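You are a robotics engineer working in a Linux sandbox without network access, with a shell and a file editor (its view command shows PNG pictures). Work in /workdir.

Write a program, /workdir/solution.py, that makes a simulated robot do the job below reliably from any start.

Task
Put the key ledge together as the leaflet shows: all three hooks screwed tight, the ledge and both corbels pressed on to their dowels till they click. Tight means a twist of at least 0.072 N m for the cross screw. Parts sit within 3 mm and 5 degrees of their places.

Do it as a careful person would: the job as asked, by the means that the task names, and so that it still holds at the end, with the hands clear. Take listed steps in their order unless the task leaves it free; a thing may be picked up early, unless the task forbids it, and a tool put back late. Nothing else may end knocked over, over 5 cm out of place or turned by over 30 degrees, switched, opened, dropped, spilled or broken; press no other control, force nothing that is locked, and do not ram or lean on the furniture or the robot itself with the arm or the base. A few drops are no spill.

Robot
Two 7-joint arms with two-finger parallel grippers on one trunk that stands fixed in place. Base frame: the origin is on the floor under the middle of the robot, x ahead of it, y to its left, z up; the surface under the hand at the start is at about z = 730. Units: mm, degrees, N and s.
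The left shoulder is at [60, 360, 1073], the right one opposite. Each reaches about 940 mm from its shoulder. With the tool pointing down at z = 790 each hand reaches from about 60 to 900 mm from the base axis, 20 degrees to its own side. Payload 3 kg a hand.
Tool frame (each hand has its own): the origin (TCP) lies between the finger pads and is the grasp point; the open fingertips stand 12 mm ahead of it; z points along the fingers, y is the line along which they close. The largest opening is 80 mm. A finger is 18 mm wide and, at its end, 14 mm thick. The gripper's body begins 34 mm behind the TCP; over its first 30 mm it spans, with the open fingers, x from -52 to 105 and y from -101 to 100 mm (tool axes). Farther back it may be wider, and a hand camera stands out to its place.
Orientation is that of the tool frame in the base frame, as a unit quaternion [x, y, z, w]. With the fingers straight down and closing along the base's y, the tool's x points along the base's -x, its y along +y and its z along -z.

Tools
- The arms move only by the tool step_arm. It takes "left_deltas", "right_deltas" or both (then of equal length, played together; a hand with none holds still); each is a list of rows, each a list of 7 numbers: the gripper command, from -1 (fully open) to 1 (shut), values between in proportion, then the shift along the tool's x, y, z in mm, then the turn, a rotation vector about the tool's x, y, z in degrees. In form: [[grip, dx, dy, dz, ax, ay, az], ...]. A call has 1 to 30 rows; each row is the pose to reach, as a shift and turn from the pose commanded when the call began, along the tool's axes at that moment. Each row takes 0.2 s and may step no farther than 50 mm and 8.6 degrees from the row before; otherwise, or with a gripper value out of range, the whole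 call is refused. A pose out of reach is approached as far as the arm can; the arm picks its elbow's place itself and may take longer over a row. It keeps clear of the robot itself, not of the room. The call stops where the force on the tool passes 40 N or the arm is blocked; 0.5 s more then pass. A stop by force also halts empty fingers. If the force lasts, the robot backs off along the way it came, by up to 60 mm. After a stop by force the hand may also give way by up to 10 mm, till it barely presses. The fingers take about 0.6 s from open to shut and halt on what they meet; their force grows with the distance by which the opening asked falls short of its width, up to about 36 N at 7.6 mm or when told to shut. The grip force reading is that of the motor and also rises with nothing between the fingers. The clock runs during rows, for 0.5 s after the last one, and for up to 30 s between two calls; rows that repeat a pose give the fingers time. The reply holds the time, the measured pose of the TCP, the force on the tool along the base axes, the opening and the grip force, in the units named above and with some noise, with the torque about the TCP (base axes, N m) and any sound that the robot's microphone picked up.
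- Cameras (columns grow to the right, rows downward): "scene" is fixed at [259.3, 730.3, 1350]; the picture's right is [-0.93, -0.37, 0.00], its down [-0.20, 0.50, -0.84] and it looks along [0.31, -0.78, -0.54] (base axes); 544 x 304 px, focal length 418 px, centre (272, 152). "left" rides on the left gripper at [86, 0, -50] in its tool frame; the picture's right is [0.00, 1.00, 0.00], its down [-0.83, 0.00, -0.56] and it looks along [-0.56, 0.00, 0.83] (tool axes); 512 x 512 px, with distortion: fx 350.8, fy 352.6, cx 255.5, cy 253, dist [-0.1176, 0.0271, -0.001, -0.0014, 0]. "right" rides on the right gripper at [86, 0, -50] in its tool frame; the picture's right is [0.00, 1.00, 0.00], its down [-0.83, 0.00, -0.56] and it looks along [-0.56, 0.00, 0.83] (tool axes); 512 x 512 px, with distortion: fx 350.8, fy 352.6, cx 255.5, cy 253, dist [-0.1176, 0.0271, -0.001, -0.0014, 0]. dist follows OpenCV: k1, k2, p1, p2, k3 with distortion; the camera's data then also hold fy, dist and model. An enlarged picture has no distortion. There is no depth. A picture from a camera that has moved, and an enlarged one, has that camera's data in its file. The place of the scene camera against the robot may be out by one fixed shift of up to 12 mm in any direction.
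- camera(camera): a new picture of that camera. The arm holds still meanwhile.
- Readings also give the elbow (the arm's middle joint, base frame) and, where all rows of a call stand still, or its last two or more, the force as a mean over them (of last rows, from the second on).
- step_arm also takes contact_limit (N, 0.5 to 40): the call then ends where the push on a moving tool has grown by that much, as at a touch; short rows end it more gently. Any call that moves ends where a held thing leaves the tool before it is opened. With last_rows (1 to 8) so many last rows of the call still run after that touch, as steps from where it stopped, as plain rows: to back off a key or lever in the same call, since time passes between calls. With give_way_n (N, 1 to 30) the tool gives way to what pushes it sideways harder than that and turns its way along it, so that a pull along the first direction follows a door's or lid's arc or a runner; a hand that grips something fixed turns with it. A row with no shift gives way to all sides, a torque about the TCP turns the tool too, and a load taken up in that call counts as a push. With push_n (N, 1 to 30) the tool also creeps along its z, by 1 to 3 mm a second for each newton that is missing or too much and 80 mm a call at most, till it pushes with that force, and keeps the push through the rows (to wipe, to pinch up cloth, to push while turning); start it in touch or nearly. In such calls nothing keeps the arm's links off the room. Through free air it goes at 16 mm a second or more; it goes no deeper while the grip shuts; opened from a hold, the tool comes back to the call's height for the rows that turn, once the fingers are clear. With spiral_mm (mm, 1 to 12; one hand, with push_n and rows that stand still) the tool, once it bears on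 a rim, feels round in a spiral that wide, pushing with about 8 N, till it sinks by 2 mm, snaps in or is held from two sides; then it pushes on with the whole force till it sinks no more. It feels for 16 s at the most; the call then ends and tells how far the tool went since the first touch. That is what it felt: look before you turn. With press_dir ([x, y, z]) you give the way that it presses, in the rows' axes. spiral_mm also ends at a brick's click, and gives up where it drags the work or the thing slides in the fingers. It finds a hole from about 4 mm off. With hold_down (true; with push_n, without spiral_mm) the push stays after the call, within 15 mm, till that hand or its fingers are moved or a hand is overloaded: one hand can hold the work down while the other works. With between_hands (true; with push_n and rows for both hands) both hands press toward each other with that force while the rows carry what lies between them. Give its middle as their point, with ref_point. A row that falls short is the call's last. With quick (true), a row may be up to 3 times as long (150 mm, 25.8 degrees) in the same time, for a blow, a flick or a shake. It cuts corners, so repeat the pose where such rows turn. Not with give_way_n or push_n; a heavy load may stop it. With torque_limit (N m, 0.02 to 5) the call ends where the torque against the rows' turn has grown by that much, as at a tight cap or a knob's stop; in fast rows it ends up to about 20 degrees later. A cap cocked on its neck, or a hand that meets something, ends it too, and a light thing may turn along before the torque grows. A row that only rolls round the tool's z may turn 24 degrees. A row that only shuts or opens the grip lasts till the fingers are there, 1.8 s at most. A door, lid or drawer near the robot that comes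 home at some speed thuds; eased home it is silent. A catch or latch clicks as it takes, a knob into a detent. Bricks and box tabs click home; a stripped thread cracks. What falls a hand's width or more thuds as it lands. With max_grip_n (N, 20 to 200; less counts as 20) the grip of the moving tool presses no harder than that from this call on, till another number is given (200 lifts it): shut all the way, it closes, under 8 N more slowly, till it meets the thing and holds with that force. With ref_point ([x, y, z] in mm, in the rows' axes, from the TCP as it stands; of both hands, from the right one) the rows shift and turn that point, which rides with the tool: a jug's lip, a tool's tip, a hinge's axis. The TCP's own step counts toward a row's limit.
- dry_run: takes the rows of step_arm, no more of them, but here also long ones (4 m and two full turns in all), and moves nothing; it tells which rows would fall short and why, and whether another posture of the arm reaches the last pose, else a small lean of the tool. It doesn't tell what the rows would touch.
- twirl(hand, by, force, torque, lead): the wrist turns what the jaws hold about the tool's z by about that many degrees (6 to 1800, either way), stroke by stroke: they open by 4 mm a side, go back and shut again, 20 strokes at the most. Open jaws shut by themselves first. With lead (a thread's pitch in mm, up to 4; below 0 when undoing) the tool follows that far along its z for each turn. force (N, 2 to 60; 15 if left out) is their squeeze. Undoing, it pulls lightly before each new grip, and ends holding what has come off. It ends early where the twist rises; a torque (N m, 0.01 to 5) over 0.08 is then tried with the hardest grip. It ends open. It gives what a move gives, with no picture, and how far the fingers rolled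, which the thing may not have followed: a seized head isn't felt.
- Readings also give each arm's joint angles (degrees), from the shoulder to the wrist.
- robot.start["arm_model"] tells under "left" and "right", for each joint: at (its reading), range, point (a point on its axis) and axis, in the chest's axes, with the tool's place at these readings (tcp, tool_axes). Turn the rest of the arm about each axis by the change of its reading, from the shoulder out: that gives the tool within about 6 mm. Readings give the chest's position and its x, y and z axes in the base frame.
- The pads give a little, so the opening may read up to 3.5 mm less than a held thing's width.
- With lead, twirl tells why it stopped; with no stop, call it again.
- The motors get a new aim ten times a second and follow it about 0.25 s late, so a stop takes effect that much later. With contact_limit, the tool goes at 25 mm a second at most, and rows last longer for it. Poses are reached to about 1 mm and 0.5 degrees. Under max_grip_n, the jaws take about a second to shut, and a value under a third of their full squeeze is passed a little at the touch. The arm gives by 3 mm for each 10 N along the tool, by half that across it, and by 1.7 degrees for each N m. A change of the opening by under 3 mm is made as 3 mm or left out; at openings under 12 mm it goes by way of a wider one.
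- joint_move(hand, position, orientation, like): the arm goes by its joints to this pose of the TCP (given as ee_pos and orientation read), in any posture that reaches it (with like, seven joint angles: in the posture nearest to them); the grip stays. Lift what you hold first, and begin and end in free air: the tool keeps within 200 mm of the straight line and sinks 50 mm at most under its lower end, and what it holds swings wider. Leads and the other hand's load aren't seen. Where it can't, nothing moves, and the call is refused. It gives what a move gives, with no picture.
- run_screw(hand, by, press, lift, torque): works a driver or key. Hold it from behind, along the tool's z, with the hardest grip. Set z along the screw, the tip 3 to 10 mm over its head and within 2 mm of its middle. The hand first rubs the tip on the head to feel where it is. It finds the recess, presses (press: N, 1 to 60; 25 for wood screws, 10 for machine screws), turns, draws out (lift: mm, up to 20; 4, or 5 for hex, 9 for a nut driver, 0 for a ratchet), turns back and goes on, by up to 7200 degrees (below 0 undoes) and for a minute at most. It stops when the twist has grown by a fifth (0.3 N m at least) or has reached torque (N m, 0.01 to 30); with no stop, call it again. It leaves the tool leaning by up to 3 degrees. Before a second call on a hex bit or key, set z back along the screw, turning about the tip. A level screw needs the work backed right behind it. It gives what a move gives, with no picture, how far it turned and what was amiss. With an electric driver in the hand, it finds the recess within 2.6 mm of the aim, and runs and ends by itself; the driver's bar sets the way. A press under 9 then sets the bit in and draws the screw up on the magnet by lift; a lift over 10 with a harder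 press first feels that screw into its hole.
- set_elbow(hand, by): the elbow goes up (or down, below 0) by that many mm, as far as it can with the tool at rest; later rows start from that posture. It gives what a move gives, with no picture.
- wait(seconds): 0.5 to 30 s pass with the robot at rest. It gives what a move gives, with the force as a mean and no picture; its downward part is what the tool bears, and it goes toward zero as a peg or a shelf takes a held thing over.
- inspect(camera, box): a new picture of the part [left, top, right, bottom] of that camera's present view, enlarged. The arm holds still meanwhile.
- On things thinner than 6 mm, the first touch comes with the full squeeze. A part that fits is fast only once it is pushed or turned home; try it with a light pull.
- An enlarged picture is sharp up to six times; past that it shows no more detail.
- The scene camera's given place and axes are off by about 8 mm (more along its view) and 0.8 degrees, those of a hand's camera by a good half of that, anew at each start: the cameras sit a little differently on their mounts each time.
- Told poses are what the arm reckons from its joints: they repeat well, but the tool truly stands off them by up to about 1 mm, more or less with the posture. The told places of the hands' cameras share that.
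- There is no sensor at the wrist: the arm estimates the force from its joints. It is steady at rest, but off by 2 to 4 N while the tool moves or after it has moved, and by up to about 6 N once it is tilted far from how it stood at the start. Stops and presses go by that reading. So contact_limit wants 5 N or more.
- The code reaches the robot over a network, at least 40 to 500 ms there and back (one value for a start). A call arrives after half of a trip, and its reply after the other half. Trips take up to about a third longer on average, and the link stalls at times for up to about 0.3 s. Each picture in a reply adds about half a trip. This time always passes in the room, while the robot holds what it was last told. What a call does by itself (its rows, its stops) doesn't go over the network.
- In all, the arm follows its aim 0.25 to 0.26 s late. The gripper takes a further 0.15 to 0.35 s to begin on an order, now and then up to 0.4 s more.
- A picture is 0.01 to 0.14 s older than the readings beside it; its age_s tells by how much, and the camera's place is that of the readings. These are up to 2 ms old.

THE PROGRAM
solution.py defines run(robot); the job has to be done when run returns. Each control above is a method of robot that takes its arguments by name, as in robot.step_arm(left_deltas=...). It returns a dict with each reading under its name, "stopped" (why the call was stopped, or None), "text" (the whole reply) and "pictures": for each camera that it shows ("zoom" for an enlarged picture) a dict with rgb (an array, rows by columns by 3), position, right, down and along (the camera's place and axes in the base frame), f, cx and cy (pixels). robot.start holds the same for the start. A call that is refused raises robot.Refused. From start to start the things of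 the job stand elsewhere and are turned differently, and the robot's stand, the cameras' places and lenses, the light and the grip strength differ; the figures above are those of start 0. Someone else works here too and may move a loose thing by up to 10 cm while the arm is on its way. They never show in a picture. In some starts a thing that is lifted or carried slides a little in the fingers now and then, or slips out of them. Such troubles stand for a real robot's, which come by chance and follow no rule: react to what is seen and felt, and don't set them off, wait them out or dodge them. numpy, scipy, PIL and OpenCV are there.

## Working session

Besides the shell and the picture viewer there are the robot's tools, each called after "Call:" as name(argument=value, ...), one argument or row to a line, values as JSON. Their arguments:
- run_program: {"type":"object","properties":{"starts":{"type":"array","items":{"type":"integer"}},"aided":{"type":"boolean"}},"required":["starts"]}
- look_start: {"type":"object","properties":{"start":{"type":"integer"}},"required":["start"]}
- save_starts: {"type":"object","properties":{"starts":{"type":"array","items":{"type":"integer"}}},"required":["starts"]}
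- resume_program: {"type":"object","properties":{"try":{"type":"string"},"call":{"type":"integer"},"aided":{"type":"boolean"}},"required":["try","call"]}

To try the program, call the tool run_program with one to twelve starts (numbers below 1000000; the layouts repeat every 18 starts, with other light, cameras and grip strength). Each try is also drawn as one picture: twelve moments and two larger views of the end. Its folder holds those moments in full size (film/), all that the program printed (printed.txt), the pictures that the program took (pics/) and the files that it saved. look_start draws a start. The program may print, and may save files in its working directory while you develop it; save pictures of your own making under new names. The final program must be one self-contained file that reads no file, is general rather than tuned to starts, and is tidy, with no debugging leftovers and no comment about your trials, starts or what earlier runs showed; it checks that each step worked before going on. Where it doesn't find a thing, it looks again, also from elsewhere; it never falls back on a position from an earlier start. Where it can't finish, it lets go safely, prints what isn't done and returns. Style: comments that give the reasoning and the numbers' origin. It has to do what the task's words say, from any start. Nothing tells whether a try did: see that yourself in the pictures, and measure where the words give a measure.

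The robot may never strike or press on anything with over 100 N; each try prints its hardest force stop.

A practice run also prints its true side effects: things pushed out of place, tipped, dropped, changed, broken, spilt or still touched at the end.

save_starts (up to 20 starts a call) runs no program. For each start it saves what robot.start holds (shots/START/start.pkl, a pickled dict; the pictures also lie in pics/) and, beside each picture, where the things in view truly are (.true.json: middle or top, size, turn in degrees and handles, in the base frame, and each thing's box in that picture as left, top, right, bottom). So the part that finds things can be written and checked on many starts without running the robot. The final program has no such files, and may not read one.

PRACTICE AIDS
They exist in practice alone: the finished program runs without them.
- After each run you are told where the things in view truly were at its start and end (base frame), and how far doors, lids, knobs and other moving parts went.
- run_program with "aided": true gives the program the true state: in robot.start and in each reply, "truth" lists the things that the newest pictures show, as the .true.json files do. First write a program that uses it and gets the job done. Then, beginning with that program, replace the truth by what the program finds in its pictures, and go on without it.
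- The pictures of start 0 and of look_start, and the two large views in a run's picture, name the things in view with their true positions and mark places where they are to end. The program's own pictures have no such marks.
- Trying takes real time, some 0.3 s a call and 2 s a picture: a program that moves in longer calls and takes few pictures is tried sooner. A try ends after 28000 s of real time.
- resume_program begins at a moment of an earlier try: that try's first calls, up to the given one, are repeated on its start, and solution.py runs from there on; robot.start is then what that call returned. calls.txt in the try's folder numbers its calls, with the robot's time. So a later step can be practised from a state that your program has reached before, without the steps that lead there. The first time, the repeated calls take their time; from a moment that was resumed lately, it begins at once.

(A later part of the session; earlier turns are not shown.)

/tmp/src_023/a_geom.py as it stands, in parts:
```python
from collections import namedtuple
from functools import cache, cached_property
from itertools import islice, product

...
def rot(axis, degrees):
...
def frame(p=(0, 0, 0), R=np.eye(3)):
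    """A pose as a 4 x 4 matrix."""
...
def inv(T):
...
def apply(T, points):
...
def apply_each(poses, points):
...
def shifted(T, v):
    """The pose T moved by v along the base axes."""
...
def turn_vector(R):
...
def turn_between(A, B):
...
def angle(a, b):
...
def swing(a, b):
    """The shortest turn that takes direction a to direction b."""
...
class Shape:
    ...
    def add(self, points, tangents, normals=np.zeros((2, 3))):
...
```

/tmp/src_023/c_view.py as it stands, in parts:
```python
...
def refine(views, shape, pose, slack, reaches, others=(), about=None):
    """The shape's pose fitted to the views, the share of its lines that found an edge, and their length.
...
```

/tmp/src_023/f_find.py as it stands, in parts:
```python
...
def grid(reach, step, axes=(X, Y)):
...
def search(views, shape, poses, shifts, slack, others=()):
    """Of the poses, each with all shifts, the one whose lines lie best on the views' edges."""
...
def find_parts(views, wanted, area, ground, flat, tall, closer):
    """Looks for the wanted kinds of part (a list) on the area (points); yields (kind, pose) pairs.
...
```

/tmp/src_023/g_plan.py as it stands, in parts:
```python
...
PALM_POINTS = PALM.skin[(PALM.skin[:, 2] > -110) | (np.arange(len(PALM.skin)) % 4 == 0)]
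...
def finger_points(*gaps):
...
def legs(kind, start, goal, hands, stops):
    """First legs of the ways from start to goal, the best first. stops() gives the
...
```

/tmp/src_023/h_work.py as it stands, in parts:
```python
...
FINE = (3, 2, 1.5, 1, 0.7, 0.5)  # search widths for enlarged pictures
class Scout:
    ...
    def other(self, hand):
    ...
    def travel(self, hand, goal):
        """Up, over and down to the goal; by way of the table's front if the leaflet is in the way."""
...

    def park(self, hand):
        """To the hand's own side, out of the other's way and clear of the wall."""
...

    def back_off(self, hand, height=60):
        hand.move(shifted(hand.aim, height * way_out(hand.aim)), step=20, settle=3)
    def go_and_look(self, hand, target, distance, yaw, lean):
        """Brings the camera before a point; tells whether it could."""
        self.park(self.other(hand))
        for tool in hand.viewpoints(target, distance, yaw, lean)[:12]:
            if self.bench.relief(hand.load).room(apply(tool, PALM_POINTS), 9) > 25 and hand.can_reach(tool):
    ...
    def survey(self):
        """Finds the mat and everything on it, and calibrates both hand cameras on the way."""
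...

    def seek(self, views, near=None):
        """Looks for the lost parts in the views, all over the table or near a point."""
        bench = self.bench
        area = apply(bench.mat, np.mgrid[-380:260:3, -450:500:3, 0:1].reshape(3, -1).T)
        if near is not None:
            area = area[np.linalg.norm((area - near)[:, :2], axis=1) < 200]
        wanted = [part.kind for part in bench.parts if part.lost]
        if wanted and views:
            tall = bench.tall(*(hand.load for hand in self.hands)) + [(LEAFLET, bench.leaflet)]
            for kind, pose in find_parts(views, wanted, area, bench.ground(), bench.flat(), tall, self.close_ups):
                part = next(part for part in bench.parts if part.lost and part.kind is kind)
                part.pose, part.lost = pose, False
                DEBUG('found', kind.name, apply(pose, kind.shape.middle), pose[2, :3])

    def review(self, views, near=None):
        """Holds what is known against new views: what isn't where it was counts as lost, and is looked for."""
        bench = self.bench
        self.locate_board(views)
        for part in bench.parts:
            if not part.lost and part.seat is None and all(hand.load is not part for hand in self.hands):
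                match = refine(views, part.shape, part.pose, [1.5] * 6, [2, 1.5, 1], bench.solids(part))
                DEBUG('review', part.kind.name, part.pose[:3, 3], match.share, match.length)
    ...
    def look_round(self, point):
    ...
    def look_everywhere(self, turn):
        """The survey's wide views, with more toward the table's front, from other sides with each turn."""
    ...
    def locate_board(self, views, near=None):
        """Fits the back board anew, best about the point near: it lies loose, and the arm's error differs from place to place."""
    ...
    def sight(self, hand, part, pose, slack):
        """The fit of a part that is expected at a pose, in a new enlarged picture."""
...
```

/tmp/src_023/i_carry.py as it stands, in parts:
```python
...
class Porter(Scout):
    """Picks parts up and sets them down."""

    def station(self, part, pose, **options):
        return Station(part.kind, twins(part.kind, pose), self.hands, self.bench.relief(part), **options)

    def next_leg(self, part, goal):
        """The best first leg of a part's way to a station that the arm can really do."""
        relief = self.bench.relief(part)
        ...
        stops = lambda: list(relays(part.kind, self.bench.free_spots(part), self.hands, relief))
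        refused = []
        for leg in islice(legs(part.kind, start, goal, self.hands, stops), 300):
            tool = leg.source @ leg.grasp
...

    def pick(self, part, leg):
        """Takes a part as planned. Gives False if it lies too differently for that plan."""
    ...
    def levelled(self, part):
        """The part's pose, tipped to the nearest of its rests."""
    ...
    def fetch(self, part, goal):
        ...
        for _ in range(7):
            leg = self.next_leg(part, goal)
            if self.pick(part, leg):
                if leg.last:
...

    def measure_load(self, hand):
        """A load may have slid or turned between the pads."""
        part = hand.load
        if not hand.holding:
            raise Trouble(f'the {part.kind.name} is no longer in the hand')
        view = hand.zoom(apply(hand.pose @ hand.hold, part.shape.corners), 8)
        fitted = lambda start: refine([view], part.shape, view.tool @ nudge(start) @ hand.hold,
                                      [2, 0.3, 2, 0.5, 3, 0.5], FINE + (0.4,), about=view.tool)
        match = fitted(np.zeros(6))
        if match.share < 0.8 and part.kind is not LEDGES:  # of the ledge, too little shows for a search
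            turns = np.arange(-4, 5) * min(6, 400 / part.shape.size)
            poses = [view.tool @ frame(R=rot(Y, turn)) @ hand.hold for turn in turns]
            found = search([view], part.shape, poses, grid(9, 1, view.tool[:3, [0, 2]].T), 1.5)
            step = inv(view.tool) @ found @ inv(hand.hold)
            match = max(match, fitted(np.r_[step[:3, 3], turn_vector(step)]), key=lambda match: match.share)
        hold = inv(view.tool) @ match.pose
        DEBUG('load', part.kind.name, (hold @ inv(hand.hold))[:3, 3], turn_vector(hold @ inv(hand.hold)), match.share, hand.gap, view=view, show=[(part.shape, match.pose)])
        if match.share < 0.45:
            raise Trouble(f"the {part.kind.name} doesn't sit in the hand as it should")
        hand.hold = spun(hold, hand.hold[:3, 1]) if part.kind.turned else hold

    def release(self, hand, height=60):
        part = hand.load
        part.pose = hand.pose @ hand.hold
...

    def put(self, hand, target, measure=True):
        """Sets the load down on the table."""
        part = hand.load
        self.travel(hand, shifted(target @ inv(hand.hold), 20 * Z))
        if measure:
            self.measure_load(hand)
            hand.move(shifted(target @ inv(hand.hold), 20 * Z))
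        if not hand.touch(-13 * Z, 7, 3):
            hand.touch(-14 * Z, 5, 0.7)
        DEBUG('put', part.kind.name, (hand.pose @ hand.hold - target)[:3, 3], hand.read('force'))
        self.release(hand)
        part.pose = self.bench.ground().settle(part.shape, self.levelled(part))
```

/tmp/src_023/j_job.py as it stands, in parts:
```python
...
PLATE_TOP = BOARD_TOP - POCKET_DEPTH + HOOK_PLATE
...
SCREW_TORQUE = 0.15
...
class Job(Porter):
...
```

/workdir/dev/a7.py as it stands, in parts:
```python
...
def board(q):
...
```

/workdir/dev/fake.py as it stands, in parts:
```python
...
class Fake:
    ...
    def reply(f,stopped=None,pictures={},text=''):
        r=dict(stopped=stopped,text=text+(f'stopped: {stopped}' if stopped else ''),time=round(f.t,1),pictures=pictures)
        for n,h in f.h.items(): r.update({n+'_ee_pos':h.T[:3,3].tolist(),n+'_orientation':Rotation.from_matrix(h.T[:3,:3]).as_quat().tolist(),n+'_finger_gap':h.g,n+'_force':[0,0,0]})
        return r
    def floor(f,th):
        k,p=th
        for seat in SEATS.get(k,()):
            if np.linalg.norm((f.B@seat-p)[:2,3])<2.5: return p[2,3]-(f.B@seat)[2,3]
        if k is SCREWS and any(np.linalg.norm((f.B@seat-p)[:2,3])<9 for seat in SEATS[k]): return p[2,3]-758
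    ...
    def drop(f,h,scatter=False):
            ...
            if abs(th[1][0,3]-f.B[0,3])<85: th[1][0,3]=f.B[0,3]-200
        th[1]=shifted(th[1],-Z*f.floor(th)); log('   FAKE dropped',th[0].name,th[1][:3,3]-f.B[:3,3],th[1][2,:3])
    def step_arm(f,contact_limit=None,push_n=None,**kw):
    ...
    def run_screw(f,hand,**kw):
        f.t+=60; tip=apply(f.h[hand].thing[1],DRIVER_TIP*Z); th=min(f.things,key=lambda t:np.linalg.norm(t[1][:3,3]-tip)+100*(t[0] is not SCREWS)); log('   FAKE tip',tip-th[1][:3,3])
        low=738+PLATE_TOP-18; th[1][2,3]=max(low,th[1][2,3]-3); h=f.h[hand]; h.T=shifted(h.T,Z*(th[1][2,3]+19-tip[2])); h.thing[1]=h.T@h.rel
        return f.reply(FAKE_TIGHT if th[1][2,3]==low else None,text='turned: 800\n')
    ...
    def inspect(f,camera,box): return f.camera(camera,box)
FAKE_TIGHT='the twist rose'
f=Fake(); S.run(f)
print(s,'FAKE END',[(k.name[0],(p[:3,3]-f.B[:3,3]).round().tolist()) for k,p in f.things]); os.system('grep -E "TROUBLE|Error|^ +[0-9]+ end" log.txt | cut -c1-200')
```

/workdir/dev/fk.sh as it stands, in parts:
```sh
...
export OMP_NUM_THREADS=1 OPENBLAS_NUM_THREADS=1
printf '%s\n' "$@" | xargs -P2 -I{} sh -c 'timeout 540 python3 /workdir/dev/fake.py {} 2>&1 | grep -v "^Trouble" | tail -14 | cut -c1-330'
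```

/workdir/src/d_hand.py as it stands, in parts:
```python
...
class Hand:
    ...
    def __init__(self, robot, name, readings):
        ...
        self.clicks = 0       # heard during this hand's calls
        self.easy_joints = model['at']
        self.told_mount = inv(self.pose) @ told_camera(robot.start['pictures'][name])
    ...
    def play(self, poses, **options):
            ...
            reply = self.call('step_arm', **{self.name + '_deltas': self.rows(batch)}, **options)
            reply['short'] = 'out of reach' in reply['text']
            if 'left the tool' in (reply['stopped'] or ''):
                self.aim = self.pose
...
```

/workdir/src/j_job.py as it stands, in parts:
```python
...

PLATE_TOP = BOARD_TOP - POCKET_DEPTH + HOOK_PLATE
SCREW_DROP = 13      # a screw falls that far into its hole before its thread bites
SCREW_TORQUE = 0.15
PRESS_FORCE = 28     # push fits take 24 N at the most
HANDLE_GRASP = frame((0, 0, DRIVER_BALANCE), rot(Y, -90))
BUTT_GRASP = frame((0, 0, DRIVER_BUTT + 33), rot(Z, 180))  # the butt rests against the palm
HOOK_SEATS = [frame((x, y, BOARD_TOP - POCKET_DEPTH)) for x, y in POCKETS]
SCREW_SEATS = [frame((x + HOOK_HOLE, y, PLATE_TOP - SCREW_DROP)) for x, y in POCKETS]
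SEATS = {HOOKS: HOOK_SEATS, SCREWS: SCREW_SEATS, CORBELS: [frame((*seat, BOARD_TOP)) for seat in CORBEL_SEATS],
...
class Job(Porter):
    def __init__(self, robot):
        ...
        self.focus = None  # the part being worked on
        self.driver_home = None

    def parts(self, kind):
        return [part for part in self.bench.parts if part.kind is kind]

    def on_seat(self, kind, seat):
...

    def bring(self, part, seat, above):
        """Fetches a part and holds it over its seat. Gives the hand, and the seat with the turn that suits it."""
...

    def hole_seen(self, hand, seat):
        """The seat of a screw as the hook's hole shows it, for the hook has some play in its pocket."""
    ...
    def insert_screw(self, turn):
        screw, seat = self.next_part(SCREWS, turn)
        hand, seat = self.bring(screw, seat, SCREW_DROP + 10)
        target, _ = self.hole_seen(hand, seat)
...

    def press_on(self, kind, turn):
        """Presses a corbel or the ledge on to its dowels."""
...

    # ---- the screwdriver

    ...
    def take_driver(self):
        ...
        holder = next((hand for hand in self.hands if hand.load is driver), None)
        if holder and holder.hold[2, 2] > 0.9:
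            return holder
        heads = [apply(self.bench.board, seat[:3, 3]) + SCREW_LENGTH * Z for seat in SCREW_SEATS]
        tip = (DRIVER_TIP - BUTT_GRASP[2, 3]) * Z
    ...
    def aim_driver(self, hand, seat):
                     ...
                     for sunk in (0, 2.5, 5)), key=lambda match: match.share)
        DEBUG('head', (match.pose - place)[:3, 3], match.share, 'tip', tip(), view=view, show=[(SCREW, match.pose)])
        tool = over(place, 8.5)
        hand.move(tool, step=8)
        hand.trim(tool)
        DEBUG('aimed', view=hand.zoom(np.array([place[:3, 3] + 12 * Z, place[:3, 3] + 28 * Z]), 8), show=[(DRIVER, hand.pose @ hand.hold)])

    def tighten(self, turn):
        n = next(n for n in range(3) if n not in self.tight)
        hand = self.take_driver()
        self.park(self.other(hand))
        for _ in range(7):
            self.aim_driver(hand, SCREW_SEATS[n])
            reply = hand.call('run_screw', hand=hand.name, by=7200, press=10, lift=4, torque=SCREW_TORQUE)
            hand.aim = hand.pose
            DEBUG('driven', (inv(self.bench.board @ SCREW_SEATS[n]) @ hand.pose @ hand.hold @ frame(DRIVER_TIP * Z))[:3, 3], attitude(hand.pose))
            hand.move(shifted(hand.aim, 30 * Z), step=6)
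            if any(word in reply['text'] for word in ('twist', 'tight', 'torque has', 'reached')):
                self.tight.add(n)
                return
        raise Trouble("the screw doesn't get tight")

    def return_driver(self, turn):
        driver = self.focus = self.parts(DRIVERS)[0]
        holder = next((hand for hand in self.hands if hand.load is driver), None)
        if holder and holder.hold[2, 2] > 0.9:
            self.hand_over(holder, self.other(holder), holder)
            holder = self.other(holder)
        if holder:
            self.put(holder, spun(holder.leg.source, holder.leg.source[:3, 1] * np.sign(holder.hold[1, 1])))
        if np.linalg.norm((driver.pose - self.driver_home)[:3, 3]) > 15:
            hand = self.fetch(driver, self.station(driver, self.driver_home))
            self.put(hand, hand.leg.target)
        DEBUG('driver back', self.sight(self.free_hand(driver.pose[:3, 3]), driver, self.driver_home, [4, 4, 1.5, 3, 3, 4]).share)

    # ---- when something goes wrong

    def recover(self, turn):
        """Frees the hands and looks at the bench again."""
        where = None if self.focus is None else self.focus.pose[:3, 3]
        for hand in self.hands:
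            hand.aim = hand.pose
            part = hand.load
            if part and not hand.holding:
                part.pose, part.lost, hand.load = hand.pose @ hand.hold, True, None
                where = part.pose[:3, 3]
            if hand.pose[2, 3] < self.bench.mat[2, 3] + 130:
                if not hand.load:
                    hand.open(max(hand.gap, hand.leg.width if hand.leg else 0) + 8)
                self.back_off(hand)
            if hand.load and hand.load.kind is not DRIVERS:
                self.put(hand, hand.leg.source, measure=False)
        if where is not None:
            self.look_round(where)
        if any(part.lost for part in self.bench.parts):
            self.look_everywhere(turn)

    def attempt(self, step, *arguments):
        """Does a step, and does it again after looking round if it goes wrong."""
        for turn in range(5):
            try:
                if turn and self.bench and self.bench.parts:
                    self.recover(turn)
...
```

```bash
cd /workdir; cat > dev/ed.py <<'E'
def sub(f,a,b,n=1):
    s=open(f).read(); assert s.count(a)>=1,(f,a); assert n==0 or s.count(a)==n,(f,a,s.count(a)); open(f,'w').write(s.replace(a,b))
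def between(f,a,b,new):
    s=open(f).read(); assert s.count(a)==1,(f,a,s.count(a)); i=s.index(a); j=s.index(b,i+1) if b else len(s); open(f,'w').write(s[:i]+new+s[j:])
E
python3 - <<'E'
exec(open('dev/ed.py').read())
f='src/h_work.py'
between(f,"    def park(self, hand):","    def back_off(self",'''    def parking(self, hand):
        """On the hand's own side, out of the other's way and clear of the wall."""
        return frame((380, max(hand.side * 440, self.bench.mat[1, 3] - 430), 1000), DOWN)

    def park(self, hand):
        if hand.wound_up and not hand.load:
            self.unwind(hand)
        if np.linalg.norm((hand.aim - self.parking(hand))[:3, 3]) > 30:
            self.travel(hand, self.parking(hand))

    def unwind(self, hand):
        """Sets the arm's posture back. Going by its joints, the tool may sink by 50 mm
        and stray by 200, so that is done high up and well away from the wall."""
        goal = shifted(self.parking(hand), (30, -140 * hand.side, 50))
        with suppress(Trouble):
            self.travel(hand, goal)
        hand.aim = hand.pose
        with suppress(Trouble):
            hand.move(shifted(hand.aim, max(950 - hand.aim[2, 3], 0) * Z))
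        if hand.pose[2, 3] > 890:
            DEBUG('unwind', hand.name, hand.read('joint angles'), hand.pose[:3, 3])
            with suppress(Trouble):
                hand.swing_to(goal)
            DEBUG('unwound', hand.read('joint angles'), hand.pose[:3, 3])

    def make_way(self, hand):
        self.park(self.other(hand))
        if hand.wound_up and not hand.load:
            self.unwind(hand)

''')
sub(f,"""        self.park(self.other(hand))
        for tool in hand.viewpoints""","""        self.make_way(hand)
        for tool in hand.viewpoints""")
between(f,"    def seek(self, views","    def review(self",'''    def seek(self, views, near=None):
        """Looks for the lost parts in the views: near a point, or else about the mat and then all over the table."""
        bench = self.bench
        table = np.mgrid[-360:260:3, -470:480:3, 0:1].reshape(3, -1).T
        by_mat = np.all(np.abs(table[:, :2]) < np.divide(MAT_SIZE, 2) + 75, axis=1)
        table = apply(bench.mat, table)
        for area in (table[by_mat], table) if near is None else [table[np.linalg.norm((table - near)[:, :2], axis=1) < 220]]:
            wanted = [part.kind for part in bench.parts if part.lost]
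            if not (wanted and views and len(area)):
                return
            # A screw may lie on the plate of a mounted hook, so only its curl hides things.
            hooks = [part for part in bench.parts if part.kind is HOOKS and part.seat is not None]
            flat = bench.flat() + [(HOOK, bench.place_of(hook)) for hook in hooks]
            tall = (bench.tall(*hooks, *(hand.load for hand in self.hands)) + [(LEAFLET, bench.leaflet)]
                    + [(CURL, bench.place_of(hook)) for hook in hooks])
            for kind, pose in find_parts(views, wanted, area, bench.ground(), flat, tall, self.close_ups):
                part = next(part for part in bench.parts if part.lost and part.kind is kind)
                part.pose, part.lost = pose, False
                DEBUG('found', kind.name, apply(pose, kind.shape.middle), pose[2, :3])

''')
sub('src/a_geom.py',"from collections import namedtuple\n","from collections import namedtuple\nfrom contextlib import suppress\n")

f='src/i_carry.py'
sub(f,'''    """Picks parts up and sets them down."""
''','''    """Picks parts up and sets them down."""

    def __init__(self, robot):
        super().__init__(robot)
        self.leg = None   # the last one begun
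        self.failed = []  # legs that ended in trouble
''')
between(f,"        refused = []\n","    def pick(self",'''        refused = [(leg.hand, leg.source @ leg.grasp) for leg in self.failed]
        for leg in islice(legs(part.kind, start, goal, self.hands, stops), 400):
            tool = leg.source @ leg.grasp
            if len(refused) < 12 and not any(hand is leg.hand and turn_between(tool, tried) < 15
                                             and np.linalg.norm((tool - tried)[:3, 3]) < 40 for hand, tried in refused):
                self.make_way(leg.hand)
                if leg.hand.can_reach(shifted(tool, 70 * Z), tool, shifted(tool, 70 * Z),
                                      shifted(leg.target @ leg.grasp, 70 * Z), leg.target @ leg.grasp):
                    return leg
                refused.append((leg.hand, tool))
        self.failed = []
        raise Trouble(f'no grasp is free for the {part.kind.name}')

''')
sub(f,"            leg = self.next_leg(part, goal)\n","            leg = self.leg = self.next_leg(part, goal)\n")
between(f,"    def measure_load(self","    def release(self",'''    def measure_load(self, hand):
        """A load may have slid or turned between the pads."""
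        part = hand.load
        if not hand.holding:
            raise Trouble(f'the {part.kind.name} is no longer in the hand')
        view = hand.zoom(apply(hand.pose @ hand.hold, part.shape.corners), 12)
        fitted = lambda start: refine([view], part.shape, start, [2, 0.3, 2, 0.5, 3, 0.5], FINE + (0.4,), about=view.tool)
        match = fitted(view.tool @ hand.hold)
        if match.share < 0.93:
            # The lines that lie along the pads fit even after a slide, so a fair share proves little.
            poses = [view.tool @ frame(R=rot(Y, turn)) @ hand.hold for turn in np.arange(-7, 8) * min(5, 350 / part.shape.size)]
            slid = fitted(search([view], part.shape, poses, grid(14, 1, view.tool[:3, [0, 2]].T), 1.5))
            if slid.share > match.share + 0.08 and slid.length > 0.7 * match.length:
                match = slid
        hold = inv(view.tool) @ match.pose
        DEBUG('load', part.kind.name, (hold @ inv(hand.hold))[:3, 3], turn_vector(hold @ inv(hand.hold)), match.share, hand.gap, view=view, show=[(part.shape, match.pose)])
        if match.share < (0.5 if part.kind in (LEDGES, DRIVERS) else 0.68):
            raise Trouble(f"the {part.kind.name} doesn't sit in the hand as it should")
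        # The camera looks along the ledge and sees neither end, so it tells only a large slide.
        if part.kind is not LEDGES or turn_between(hold, hand.hold) > 3 or abs((hold @ inv(hand.hold))[2, 3]) > 3:
            hand.hold = spun(hold, hand.hold[:3, 1]) if part.kind.turned else hold

''')
between(f,"    def put(self",None,'''    def put(self, hand, target, measure=True):
        """Sets the load down on the table, by touch."""
        part = hand.load
        self.travel(hand, shifted(target @ inv(hand.hold), 28 * Z))
        if measure:
            self.measure_load(hand)
            hand.move(shifted(target @ inv(hand.hold), 28 * Z))
        if not hand.touch(-21 * Z, 7, 3):
            hand.touch(-14 * Z, 5, 0.7)
        DEBUG('put', part.kind.name, (hand.pose @ hand.hold - target)[:3, 3], hand.read('force'))
        self.release(hand)
        part.pose = self.bench.ground().settle(part.shape, self.levelled(part))
''')

f='src/j_job.py'
between(f,"PLATE_TOP = BOARD_TOP","SCREW_TORQUE",'')
sub(f,"SCREW_SEATS = [frame((x + HOOK_HOLE, y, PLATE_TOP - SCREW_DROP)) for x, y in POCKETS]","SCREW_SEATS = [frame(hole) for hole in SCREW_HOLES]")
between(f,"        self.driver_home = None\n","    def parts(self",'''        self.driver_home = None
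        self.driver_out = False
        self.silent = []   # parts that were pressed on without a click

''')
between(f,"    def bring(self","    def hole_seen(self",'''    def bring(self, part, seat, hover):
        """Fetches a part and holds it near its seat, shifted by hover (board axes).
        Gives the hand, and the seat with the turn that suits it."""
        bench = self.bench
        self.focus = part

        def fuss(tools):
            """An upright hand sees the seat best and presses straightest. From
            behind a hook's curl the camera sees neither its plate nor its hole."""
            blind = (part.kind in (HOOKS, SCREWS)) & (tools[:, :3, 0] @ bench.board[:3, 0] < 0)
            return np.where(blind, np.inf, (lean_of(tools) / 25) ** 2)

        hand = self.fetch(part, self.station(part, bench.board @ seat, fuss=fuss))
        seat = spun(seat, (inv(bench.board) @ hand.leg.target)[:3, 1])
        tool = lambda shift: bench.board @ shifted(seat, shift) @ inv(hand.hold)
        self.travel(hand, tool(hover + 20 * Z))
        views = []
        for stop in (hover, hover * Z):
            views.append(hand.picture())
            self.locate_board(views, apply(bench.board, seat[:3, 3]))
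            self.measure_load(hand)
            if bench.relief(part).room(apply(tool(0 * Z), finger_points(hand.gap))) < -1 or lean_of(tool(0 * Z)) > 60:
                raise Trouble(f'the {part.kind.name} has slid too far in the fingers')
            hand.move(shifted(tool(stop), Z * max(hand.aim[2, 3] - tool(stop)[2, 3], 0)), tool(stop), step=12, settle=3)
        return hand, seat

    def lower(self, hand, target, start, end, step=0.7):
        """Lets the load down on its target from height start till it touches; gives its height then."""
        tool = target @ inv(hand.hold)
        hand.move(shifted(tool, start * Z), step=8)
        hand.trim(tool)
        miss = hand.pose[:3, 3] - tool[:3, 3]
        hand.touch((end - start) * Z, 5, step)
        hand.call('wait', seconds=0.5)
        DEBUG('lowered', miss, hand.pose[:3, 3] - tool[:3, 3], hand.read('force'))
        return hand.pose[2, 3] - tool[2, 3]

    def misfit(self, hand, part, seat, slack):
        """The pose of a part against its seat, as the hand sees it from where it is and from a side."""
        bench = self.bench
        views, middle = [], apply(bench.board @ seat, part.shape.middle)
        swung = (frame(middle, rot(Z, turn)) @ frame(-middle) @ hand.aim for turn in (75, -75))
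        for tool in (None, min(swung, key=hand.strain)):
            if tool is not None:
                self.travel(hand, tool)
            self.locate_board([hand.picture()], middle)
            view = hand.zoom(apply(bench.board @ seat, part.shape.corners), 12)
            view.tool = inv(bench.board) @ view.tool  # the arm's error differs between the two
            views.append(view)
        others = [(shape, inv(bench.board) @ pose) for shape, pose in bench.solids(part)]
        match = max((refine(views, part.shape, start, slack, reaches, others)
                     for start, reaches in ((seat, FINE[1:]), (shifted(seat, 2 * Z), (4,) + FINE))), key=lambda match: match.share)
        DEBUG('misfit', part.kind.name, (inv(seat) @ match.pose)[:3, 3], turn_vector(inv(seat) @ match.pose), match.share, view=views[1], show=[(part.shape, match.pose)])
        part.pose, part.lost = bench.board @ match.pose, match.share < 0.6
        if part.lost:
            raise Trouble(f"the {part.kind.name} isn't at its seat")
        return inv(seat) @ match.pose

    def mount_hook(self, turn):
        """The pocket is only 0.6 mm longer than the hook at each end. So the hook goes in tipped, with
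        its curl's end 2.4 mm short of the wall; it is slid against that wall and then falls flat."""
        hook, seat = self.next_part(HOOKS, turn)
        tipped = seat @ frame((1.8 - HOOK_END) * X, rot(Y, -6)) @ frame(HOOK_END * X)
        hand, _ = self.bring(hook, tipped, 14 * Z)
        for aside in (0, 1.2, -1.2):
            if self.lower(hand, self.bench.board @ shifted(tipped, aside * Y), 6, -3) < 0.6 * POCKET_DEPTH:
                break
            hand.move(shifted(hand.aim, 3 * Z))
        hand.move(shifted(hand.aim, -3 * self.bench.board[:3, 0]), step=1)
        self.release(hand, 45)
        misfit = self.misfit(hand, hook, seat, (2, 2, 2, 4, 4, 3))
        # With one end on the rim it would be tipped by 3.6 degrees.
        if misfit[2, 3] > 1.3 or angle(misfit[:3, 2], Z) > 1.8 or np.linalg.norm(misfit[:2, 3]) > 2:
            raise Trouble("the hook isn't down in its pocket")
        hook.seat = seat

''')
sub(f,"self.bring(screw, seat, SCREW_DROP + 10)","self.bring(screw, seat, (SCREW_DROP + 10) * Z)")
between(f,"    def press_on(self","    # ---- the screwdriver",'''    def press(self, hand, force, way=24):
        hand.play([shifted(hand.aim, -k * Z) for k in range(1, way + 1)], contact_limit=force)

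    def press_on(self, kind, turn):
        """Presses a corbel or the ledge on to its dowels till it clicks."""
        part, seat = self.next_part(kind, turn)
        # The ledge passes the corbels with 1 mm to spare, so it comes in from behind.
        hand, seat = self.bring(part, seat, (DOWEL_HEIGHT + 8) * Z + 14 * X * (kind is LEDGES))
        target, clicks = self.bench.board @ seat, hand.clicks
        height = lambda: (hand.pose @ hand.hold - target)[2, 3]
        if self.lower(hand, target, DOWEL_HEIGHT + 3, -1, 1.2) > DOWEL_HEIGHT / 2:
            self.press(hand, PRESS_FORCE / 2)  # the dowels' tapered ends draw the loose board into line
            DEBUG('nudged', height())
        if height() > DOWEL_HEIGHT / 2:
            hand.play([hand.aim] * 3, push_n=PRESS_FORCE, spiral_mm=6, press_dir=list(hand.aim[:3, :3].T @ -Z))
            DEBUG('spiralled', height())
        for force in (PRESS_FORCE, PRESS_FORCE + 6):
            if hand.clicks == clicks and height() < DOWEL_HEIGHT / 2:
                self.press(hand, force, 18)
        DEBUG('pressed', (hand.pose @ hand.hold - target)[:3, 3], hand.read('force'), hand.clicks - clicks)
        if hand.clicks == clicks and height() > DOWEL_HEIGHT / 2:
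            raise Trouble(f"the {kind.name} doesn't find its dowels")
        self.release(hand, 45)
        if hand.clicks == clicks:
            misfit = self.misfit(hand, part, seat, (2, 2, 3, 2, 2, 2))
            if misfit[2, 3] > 4 or abs(misfit[0, 3]) > 3 or turn_between(misfit, frame()) > 4:
                raise Trouble(f"the {kind.name} isn't on its dowels")
        part.seat = seat
        if hand.clicks == clicks or kind is LEDGES:
            self.silent.append(part)
            heard = hand.clicks > clicks
            for spot in [(0, y, LEDGE_HEIGHT) for y in (120, -120)] if kind is LEDGES else [(25, 0, 54)]:
                heard |= self.thumb(apply(self.bench.place_of(part), spot))
            if heard:
                self.silent.remove(part)

    def thumb(self, point):
        """Presses on a point with shut fingers; tells whether that made a click."""
        relief = self.bench.relief()
        tools = np.array([frame(point + 15 * Z, upright(yaw, lean)) @ frame(-FINGERTIP * Z)
                          for yaw in range(0, 360, 30) for lean in range(-20, 21, 5)])
        free = relief.room(apply_each(tools, PALM_POINTS), 9) > 25
        costs = [np.where(free, hand.strain(tools) + (lean_of(tools) / 15) ** 2 + np.linalg.norm(point - hand.shoulder) / 500,
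                          np.inf) for hand in self.hands]
        h, n = np.unravel_index(np.argmin(costs), np.shape(costs))
        hand = self.hands[h]
        clicks = hand.clicks
        self.make_way(hand)
        hand.shut()
        self.travel(hand, tools[n])
        self.press(hand, PRESS_FORCE + 4, 30)
        DEBUG('thumbed', hand.name, apply(hand.pose, FINGERTIP * Z) - point, hand.clicks - clicks)
        self.back_off(hand, 30)
        hand.open()
        return hand.clicks > clicks

''')
sub(f,"""        if holder and holder.hold[2, 2] > 0.9:
            return holder
""","""        self.driver_out = True
        if holder and holder.hold[2, 2] > 0.9:
            # Each stint of turning tips the handle a little farther between the pads; a new grip sets it straight.
            if np.linalg.norm(apply(holder.hold, DRIVER_TIP * Z)[:2]) > 4.5:
                self.hand_over(holder, self.other(holder), holder)
                self.hand_over(self.other(holder), holder, holder)
            return holder
""")
between(f,"        DEBUG('head'","    def return_driver(self",'''        DEBUG('head', (match.pose - place)[:3, 3], match.share, 'tip', tip(), view=view, show=[(SCREW, match.pose)])
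        if match.share < 0.5:
            screw = self.on_seat(SCREWS, seat)
            screw.pose, screw.seat, screw.lost = place, None, True
            raise Trouble('a screw has left its hole')
        tool = over(place, 8.5)
        hand.move(tool, step=8)
        hand.trim(tool)

    def tighten(self, turn):
        """A screw takes six turns, and one stint of run_screw makes about two."""
        n = next(n for n in range(len(SCREW_SEATS)) if n not in self.tight)
        for _ in range(8):
            hand = self.take_driver()
            self.make_way(hand)
            self.aim_driver(hand, SCREW_SEATS[n])
            reply = hand.call('run_screw', hand=hand.name, by=7200, press=10, lift=4, torque=SCREW_TORQUE)
            hand.aim = hand.pose
            tip = apply(inv(self.bench.board @ SCREW_SEATS[n]) @ hand.pose @ hand.hold, DRIVER_TIP * Z)
            DEBUG('driven', tip, attitude(hand.pose))
            hand.move(shifted(hand.aim, 30 * Z), step=6)
            # The twist must have risen with the head down on the plate; the bit then ends 2 mm over the plate.
            if 'twist has' in reply['text'] and tip[2] < SCREW_DROP + 4:
                self.tight.add(n)
                return
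            if reply['stopped']:
                DEBUG('odd stop', reply['stopped'])
        raise Trouble("the screw doesn't get tight")

''')
between(f,"    def return_driver(self",None,'''    def return_driver(self, turn):
        driver = self.focus = self.parts(DRIVERS)[0]
        home = self.driver_home
        hand = next((hand for hand in self.hands if hand.load is driver), None)
        if hand and hand.hold[2, 2] > 0.9:
            self.hand_over(hand, self.other(hand), hand)
            hand = self.other(hand)
        if hand:
            self.put(hand, spun(hand.leg.source, hand.leg.source[:3, 1] * np.sign(hand.hold[1, 1])))
        elif driver.lost:
            raise Trouble("the screwdriver isn't in sight")
        at_home = lambda: np.linalg.norm((driver.pose - home)[:3, 3]) < 20 and angle(driver.pose[:3, 2], home[:3, 2]) < 12
        if not at_home():
            hand = self.fetch(driver, self.station(driver, home))
            self.put(hand, hand.leg.target)
        if hand:
            match = self.sight(hand, driver, driver.pose, [4, 4, 1.5, 3, 3, 4])
            driver.pose, driver.lost = match.pose, match.share < 0.5
        if driver.lost or not at_home():
            raise Trouble("the screwdriver isn't back in its place")
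        self.driver_out = False

    # ---- the order of things

    def to_do(self):
        """What is left, in the leaflet's order, as pairs of words and the step that does one piece of it."""
        if self.bench is None or not self.bench.parts:
            return [('find the kit and put it together', lambda turn: self.survey())]
        loose = lambda kind: sum(part.seat is None for part in self.parts(kind))
        steps = [(loose(HOOKS), f'set {loose(HOOKS)} hook(s) into the pockets', self.mount_hook),
                 (loose(SCREWS), f'put {loose(SCREWS)} screw(s) in', self.insert_screw),
                 (len(self.tight) < 3, f'tighten {3 - len(self.tight)} screw(s)', self.tighten),
                 (loose(CORBELS), f'press {loose(CORBELS)} corbel(s) on', partial(self.press_on, CORBELS)),
                 (loose(LEDGES), 'press the ledge on', partial(self.press_on, LEDGES))]
        steps = [(words, step) for left, words, step in steps if left]
        if self.driver_out:
            steps.insert(int(bool(steps) and steps[0][1] == self.tighten), ('put the screwdriver back', self.return_driver))
        return steps

    def free_hands(self):
        """Gets the hands away from the work, and puts back what they hold but for the screwdriver."""
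        for hand in self.hands:
            hand.aim = hand.pose
            part = hand.load
            if part and not hand.holding:
                part.pose, part.lost, hand.load = hand.pose @ hand.hold, True, None
            if not hand.load and hand.gap < 70:
                hand.open(max(hand.gap, hand.leg.width if hand.leg else 0) + 8)
            if hand.pose[2, 3] < self.bench.mat[2, 3] + 130:
                with suppress(Trouble):
                    self.back_off(hand, 30 if hand.load else 60)
                hand.aim = hand.pose
        for hand in self.hands:
            if hand.wound_up or hand.stuck:
                self.unwind(hand)
            if hand.load and hand.load.kind is not DRIVERS:
                self.put(hand, hand.leg.source, measure=False)

    def recover(self, turn):
        """Frees the hands and looks at the bench again."""
        where = [] if self.focus is None else [apply(self.focus.pose, self.focus.shape.middle)]
        where = [apply(hand.pose @ hand.hold, hand.load.shape.middle) for hand in self.hands
                 if hand.load and not hand.holding] + where
        self.free_hands()
        if where:
            self.look_round(where[0])
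        if any(part.lost for part in self.bench.parts):
            self.look_everywhere(turn)
        for screw, seat in product(self.parts(SCREWS), SCREW_SEATS):  # it may have fallen into its hole
            if (screw.seat is None and not screw.lost and not self.on_seat(SCREWS, seat) and screw.pose[2, 2] > 0.95
                    and np.linalg.norm((screw.pose - self.bench.board @ seat)[:3, 3]) < 4):
                screw.seat = seat

    def work(self):
        """Does step after step. After a trouble it looks round and tries again, in another way if there is one."""
        turn = 0
        for _ in range(MOST_STEPS):
            if turn > MOST_TURNS or not self.to_do():
                break
            try:
                if turn and self.bench and self.bench.parts:
                    self.recover(turn)
                self.leg = None
                self.to_do()[0][1](turn)
                turn, self.failed = 0, []
                DEBUG('DONE', self.to_do()[0][0] if self.to_do() else 'all')
            except Exception as trouble:
                print(f'Trouble: {trouble}.')
                DEBUG('TROUBLE', trouble, trouble=trouble)
                turn += 1
                self.failed += [self.leg] if self.leg else []

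    def clear_away(self):
        """Leaves the hands empty and clear of the work, whether the job is done or not."""
        if self.bench is None:
            return
        for _ in range(3):
            with suppress(Exception):
                self.free_hands()
                if any(hand.load for hand in self.hands):
                    self.return_driver(0)
                for hand in self.hands:
                    self.park(hand)
                return


def run(robot):
    job = Job(robot)
    job.work()
    job.clear_away()
    left = [words for words, _ in job.to_do()] + [f'no click was heard from a {part.kind.name}' for part in job.silent]
    print('Not done: ' + '; '.join(left) + '.' if left else 'The key ledge is put together.')
''')
sub(f,"HANDLE_GRASP = ","MOST_STEPS, MOST_TURNS = 50, 7  # the job has 14 steps; the rest is for trying again\nHANDLE_GRASP = ")
sub('src/a_geom.py',"cache, cached_property","cache, cached_property, partial")
f='src/d_hand.py'
sub(f,"        self.easy_joints","        self.stuck = False    # its last move fell short\n        self.easy_joints")
sub(f,"            reply['short'] = 'out of reach' in reply['text']\n","            self.stuck = 'out of reach' in reply['text']\n")
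sub(f,"reply['short']","self.stuck",0)
f='src/j_job.py'
sub(f,"""            if hand.pose[2, 3] < self.bench.mat[2, 3] + 130:
                with suppress(Trouble):
                    self.back_off(hand, 30 if hand.load else 60)
                hand.aim = hand.pose
        for hand in self.hands:
            if hand.wound_up or hand.stuck:
""","""            if hand.pose[2, 3] < self.bench.mat[2, 3] + 130:
                with suppress(Trouble):
                    self.back_off(hand, 30 if hand.load else 60)
                hand.aim = hand.pose
        for hand in self.hands:
            if hand.wound_up or hand in stuck:
""")
sub(f,'''but for the screwdriver."""
''','''but for the screwdriver."""
        stuck = [hand for hand in self.hands if hand.stuck]
''')
E
cat > dev/j1.py <<'E'
START=int(os.getcwd().split('start')[-1].split('_')[0]) if 'start' in os.getcwd() else -1
REC=[None]
def fmt(x):
    if isinstance(x,(float,np.floating)): return f'{x:.2f}'
    if isinstance(x,tuple): return ' '.join(map(fmt,x))
    return str(x)
def DEBUG(*a,view=None,show=(),trouble=None):
    if view is not None: dump(str(a[0]).replace(' ','_'),view,show)
    log(f't{REC[0].t:.0f}',*map(fmt,a),f'#{dump.n}' if view is not None else '')
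    if trouble is not None and not isinstance(trouble,Trouble): log('BUG',traceback.format_exc())
    if a[0] in ('DONE','TROUBLE'): true('hook','screw','corbel','ledge','screwdriver','board')
def true(*names):
    if REC[0].truth: log('   TRUE',' '.join(f"{t['name'].split()[-1][:6]}{tuple(round(c) for c in t['centre'])}y{t['yaw']:.0f}t{t['tilt']:.0f}".replace(' ','') for t in REC[0].truth if t['name'].split()[-1] in names and t['name']!='work board'))
plain_run=run
E
cat > dev/x2.py <<'E'
LIMIT,CPU_LIMIT=3600,900
def main(robot):
    REC[0]=robot; plain_run(robot)
run=recorded(main)
E
python3 - <<'E'
exec(open('/workdir/dev/ed.py').read())
f='/workdir/dev/fake.py'
sub(f,"text=text+(f'stopped: {stopped}' if stopped else ''),","heard='snap'*('click' in text),text=text+(f'stopped: {stopped}' if stopped else ''),")
sub(f,"n+'_force':[0,0,0]}","n+'_force':[0,0,0],n+'_joint angles':[0]*7}")
sub(f,"FAKE_TIGHT='the twist rose'","FAKE_TIGHT='the twist has grown'")
sub(f,"low=738+PLATE_TOP-18","low=738+20-18")
sub(f,"        for seat in SEATS.get(k,()):\n            if np.linalg.norm((f.B@seat-p)[:2,3])<2.5: return p[2,3]-(f.B@seat)[2,3]","        for seat in SEATS.get(k,()):\n            if np.linalg.norm((f.B@seat-p)[:2,3])<2.5: return (apply(p,k.shape.corners)[:,2].min() if k is HOOKS else p[2,3])-(f.B@seat)[2,3]")
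sub(f,"        th[1]=shifted(th[1],-Z*f.floor(th));","        if th[0] is HOOKS and th[1][2,2]>.98: th[1]=frame(th[1][:3,3],swing(th[1][:3,2],Z)@th[1][:3,:3])\n        th[1]=shifted(th[1],-Z*f.floor(th));")
sub(f,'grep -E "TROUBLE|Error|','grep -E "TROUBLE|Error|BUG|')
E
dev/mk.sh dev/j1.py dev/x2.py && dev/fk.sh "0" "8 2 5"
```

```text
   32 end; robot time 1101.7 cpu 32
The key ledge is put together.
0 FAKE END [('l', [50.0, -0.0, 19.0]), ('s', [-3.0, -290.0, 13.0]), ('h', [-25.0, 0.0, 16.0]), ('h', [-25.0, 95.0, 16.0]), ('h', [-25.0, -94.0, 16.0]), ('s', [-12.0, 95.0, 2.0]), ('s', [-12.0, 0.0, 2.0]), ('s', [-12.0, -95.0, 2.0]), ('c', [13.0, -171.0, 19.0]), ('c', [14.0, 172.0, 19.0])]
   21 t203 TROUBLE the right hand has lost its load 
   28 t260 TROUBLE no grasp is free for the hook 
   34 t278 TROUBLE no grasp is free for the hook 
   39 t294 TROUBLE no grasp is free for the hook 
   45 t311 TROUBLE no grasp is free for the hook 
   50 t327 TROUBLE no grasp is free for the hook 
   55 t343 TROUBLE no grasp is free for the hook 
   60 t358 TROUBLE no grasp is free for the hook 
   66 t372 TROUBLE no grasp is free for the hook 
   66 end; robot time 376.8 cpu 66
Not done: set 1 hook(s) into the pockets; put 3 screw(s) in; tighten 3 screw(s); press 2 corbel(s) on; press the ledge on.
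8 FAKE END [('l', [120.0, 0.0, 0.0]), ('s', [-4.0, -290.0, 12.0]), ('h', [-25.0, 95.0, 16.0]), ('h', [-26.0, -95.0, 16.0]), ('h', [-92.0, -7.0, 9.0]), ('s', [-147.0, 8.0, 0.0]), ('s', [-95.0, 31.0, 0.0]), ('s', [-168.0, -141.0, -8.0]), ('c', [170.0, 263.0, 2.0]), ('c', [49.0, 317.0, 0.0])]
```

```bash
cd /workdir && ls && wc -l src/*.py && cat dev/mk.sh dev/j1.py dev/x2.py
```

```text
benches
dev
pics
runs
shots
solution.py
src
start0
   228 src/a_geom.py
   195 src/b_models.py
   148 src/c_view.py
   239 src/d_hand.py
   109 src/e_bench.py
   204 src/f_find.py
   107 src/g_plan.py
   247 src/h_work.py
   144 src/i_carry.py
   450 src/j_job.py
  2071 total
#!/bin/bash
cd /workdir; cat src/[a-z]_*.py dev/rec.py "$@" > solution.py; python3 -c "import solution"
START=int(os.getcwd().split('start')[-1].split('_')[0]) if 'start' in os.getcwd() else -1
REC=[None]
def fmt(x):
    if isinstance(x,(float,np.floating)): return f'{x:.2f}'
    if isinstance(x,tuple): return ' '.join(map(fmt,x))
    return str(x)
def DEBUG(*a,view=None,show=(),trouble=None):
    if view is not None: dump(str(a[0]).replace(' ','_'),view,show)
    log(f't{REC[0].t:.0f}',*map(fmt,a),f'#{dump.n}' if view is not None else '')
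    if trouble is not None and not isinstance(trouble,Trouble): log('BUG',traceback.format_exc())
    if a[0] in ('DONE','TROUBLE'): true('hook','screw','corbel','ledge','screwdriver','board')
def true(*names):
    if REC[0].truth: log('   TRUE',' '.join(f"{t['name'].split()[-1][:6]}{tuple(round(c) for c in t['centre'])}y{t['yaw']:.0f}t{t['tilt']:.0f}".replace(' ','') for t in REC[0].truth if t['name'].split()[-1] in names and t['name']!='work board'))
plain_run=run
LIMIT,CPU_LIMIT=3600,900
def main(robot):
    REC[0]=robot; plain_run(robot)
run=recorded(main)
```

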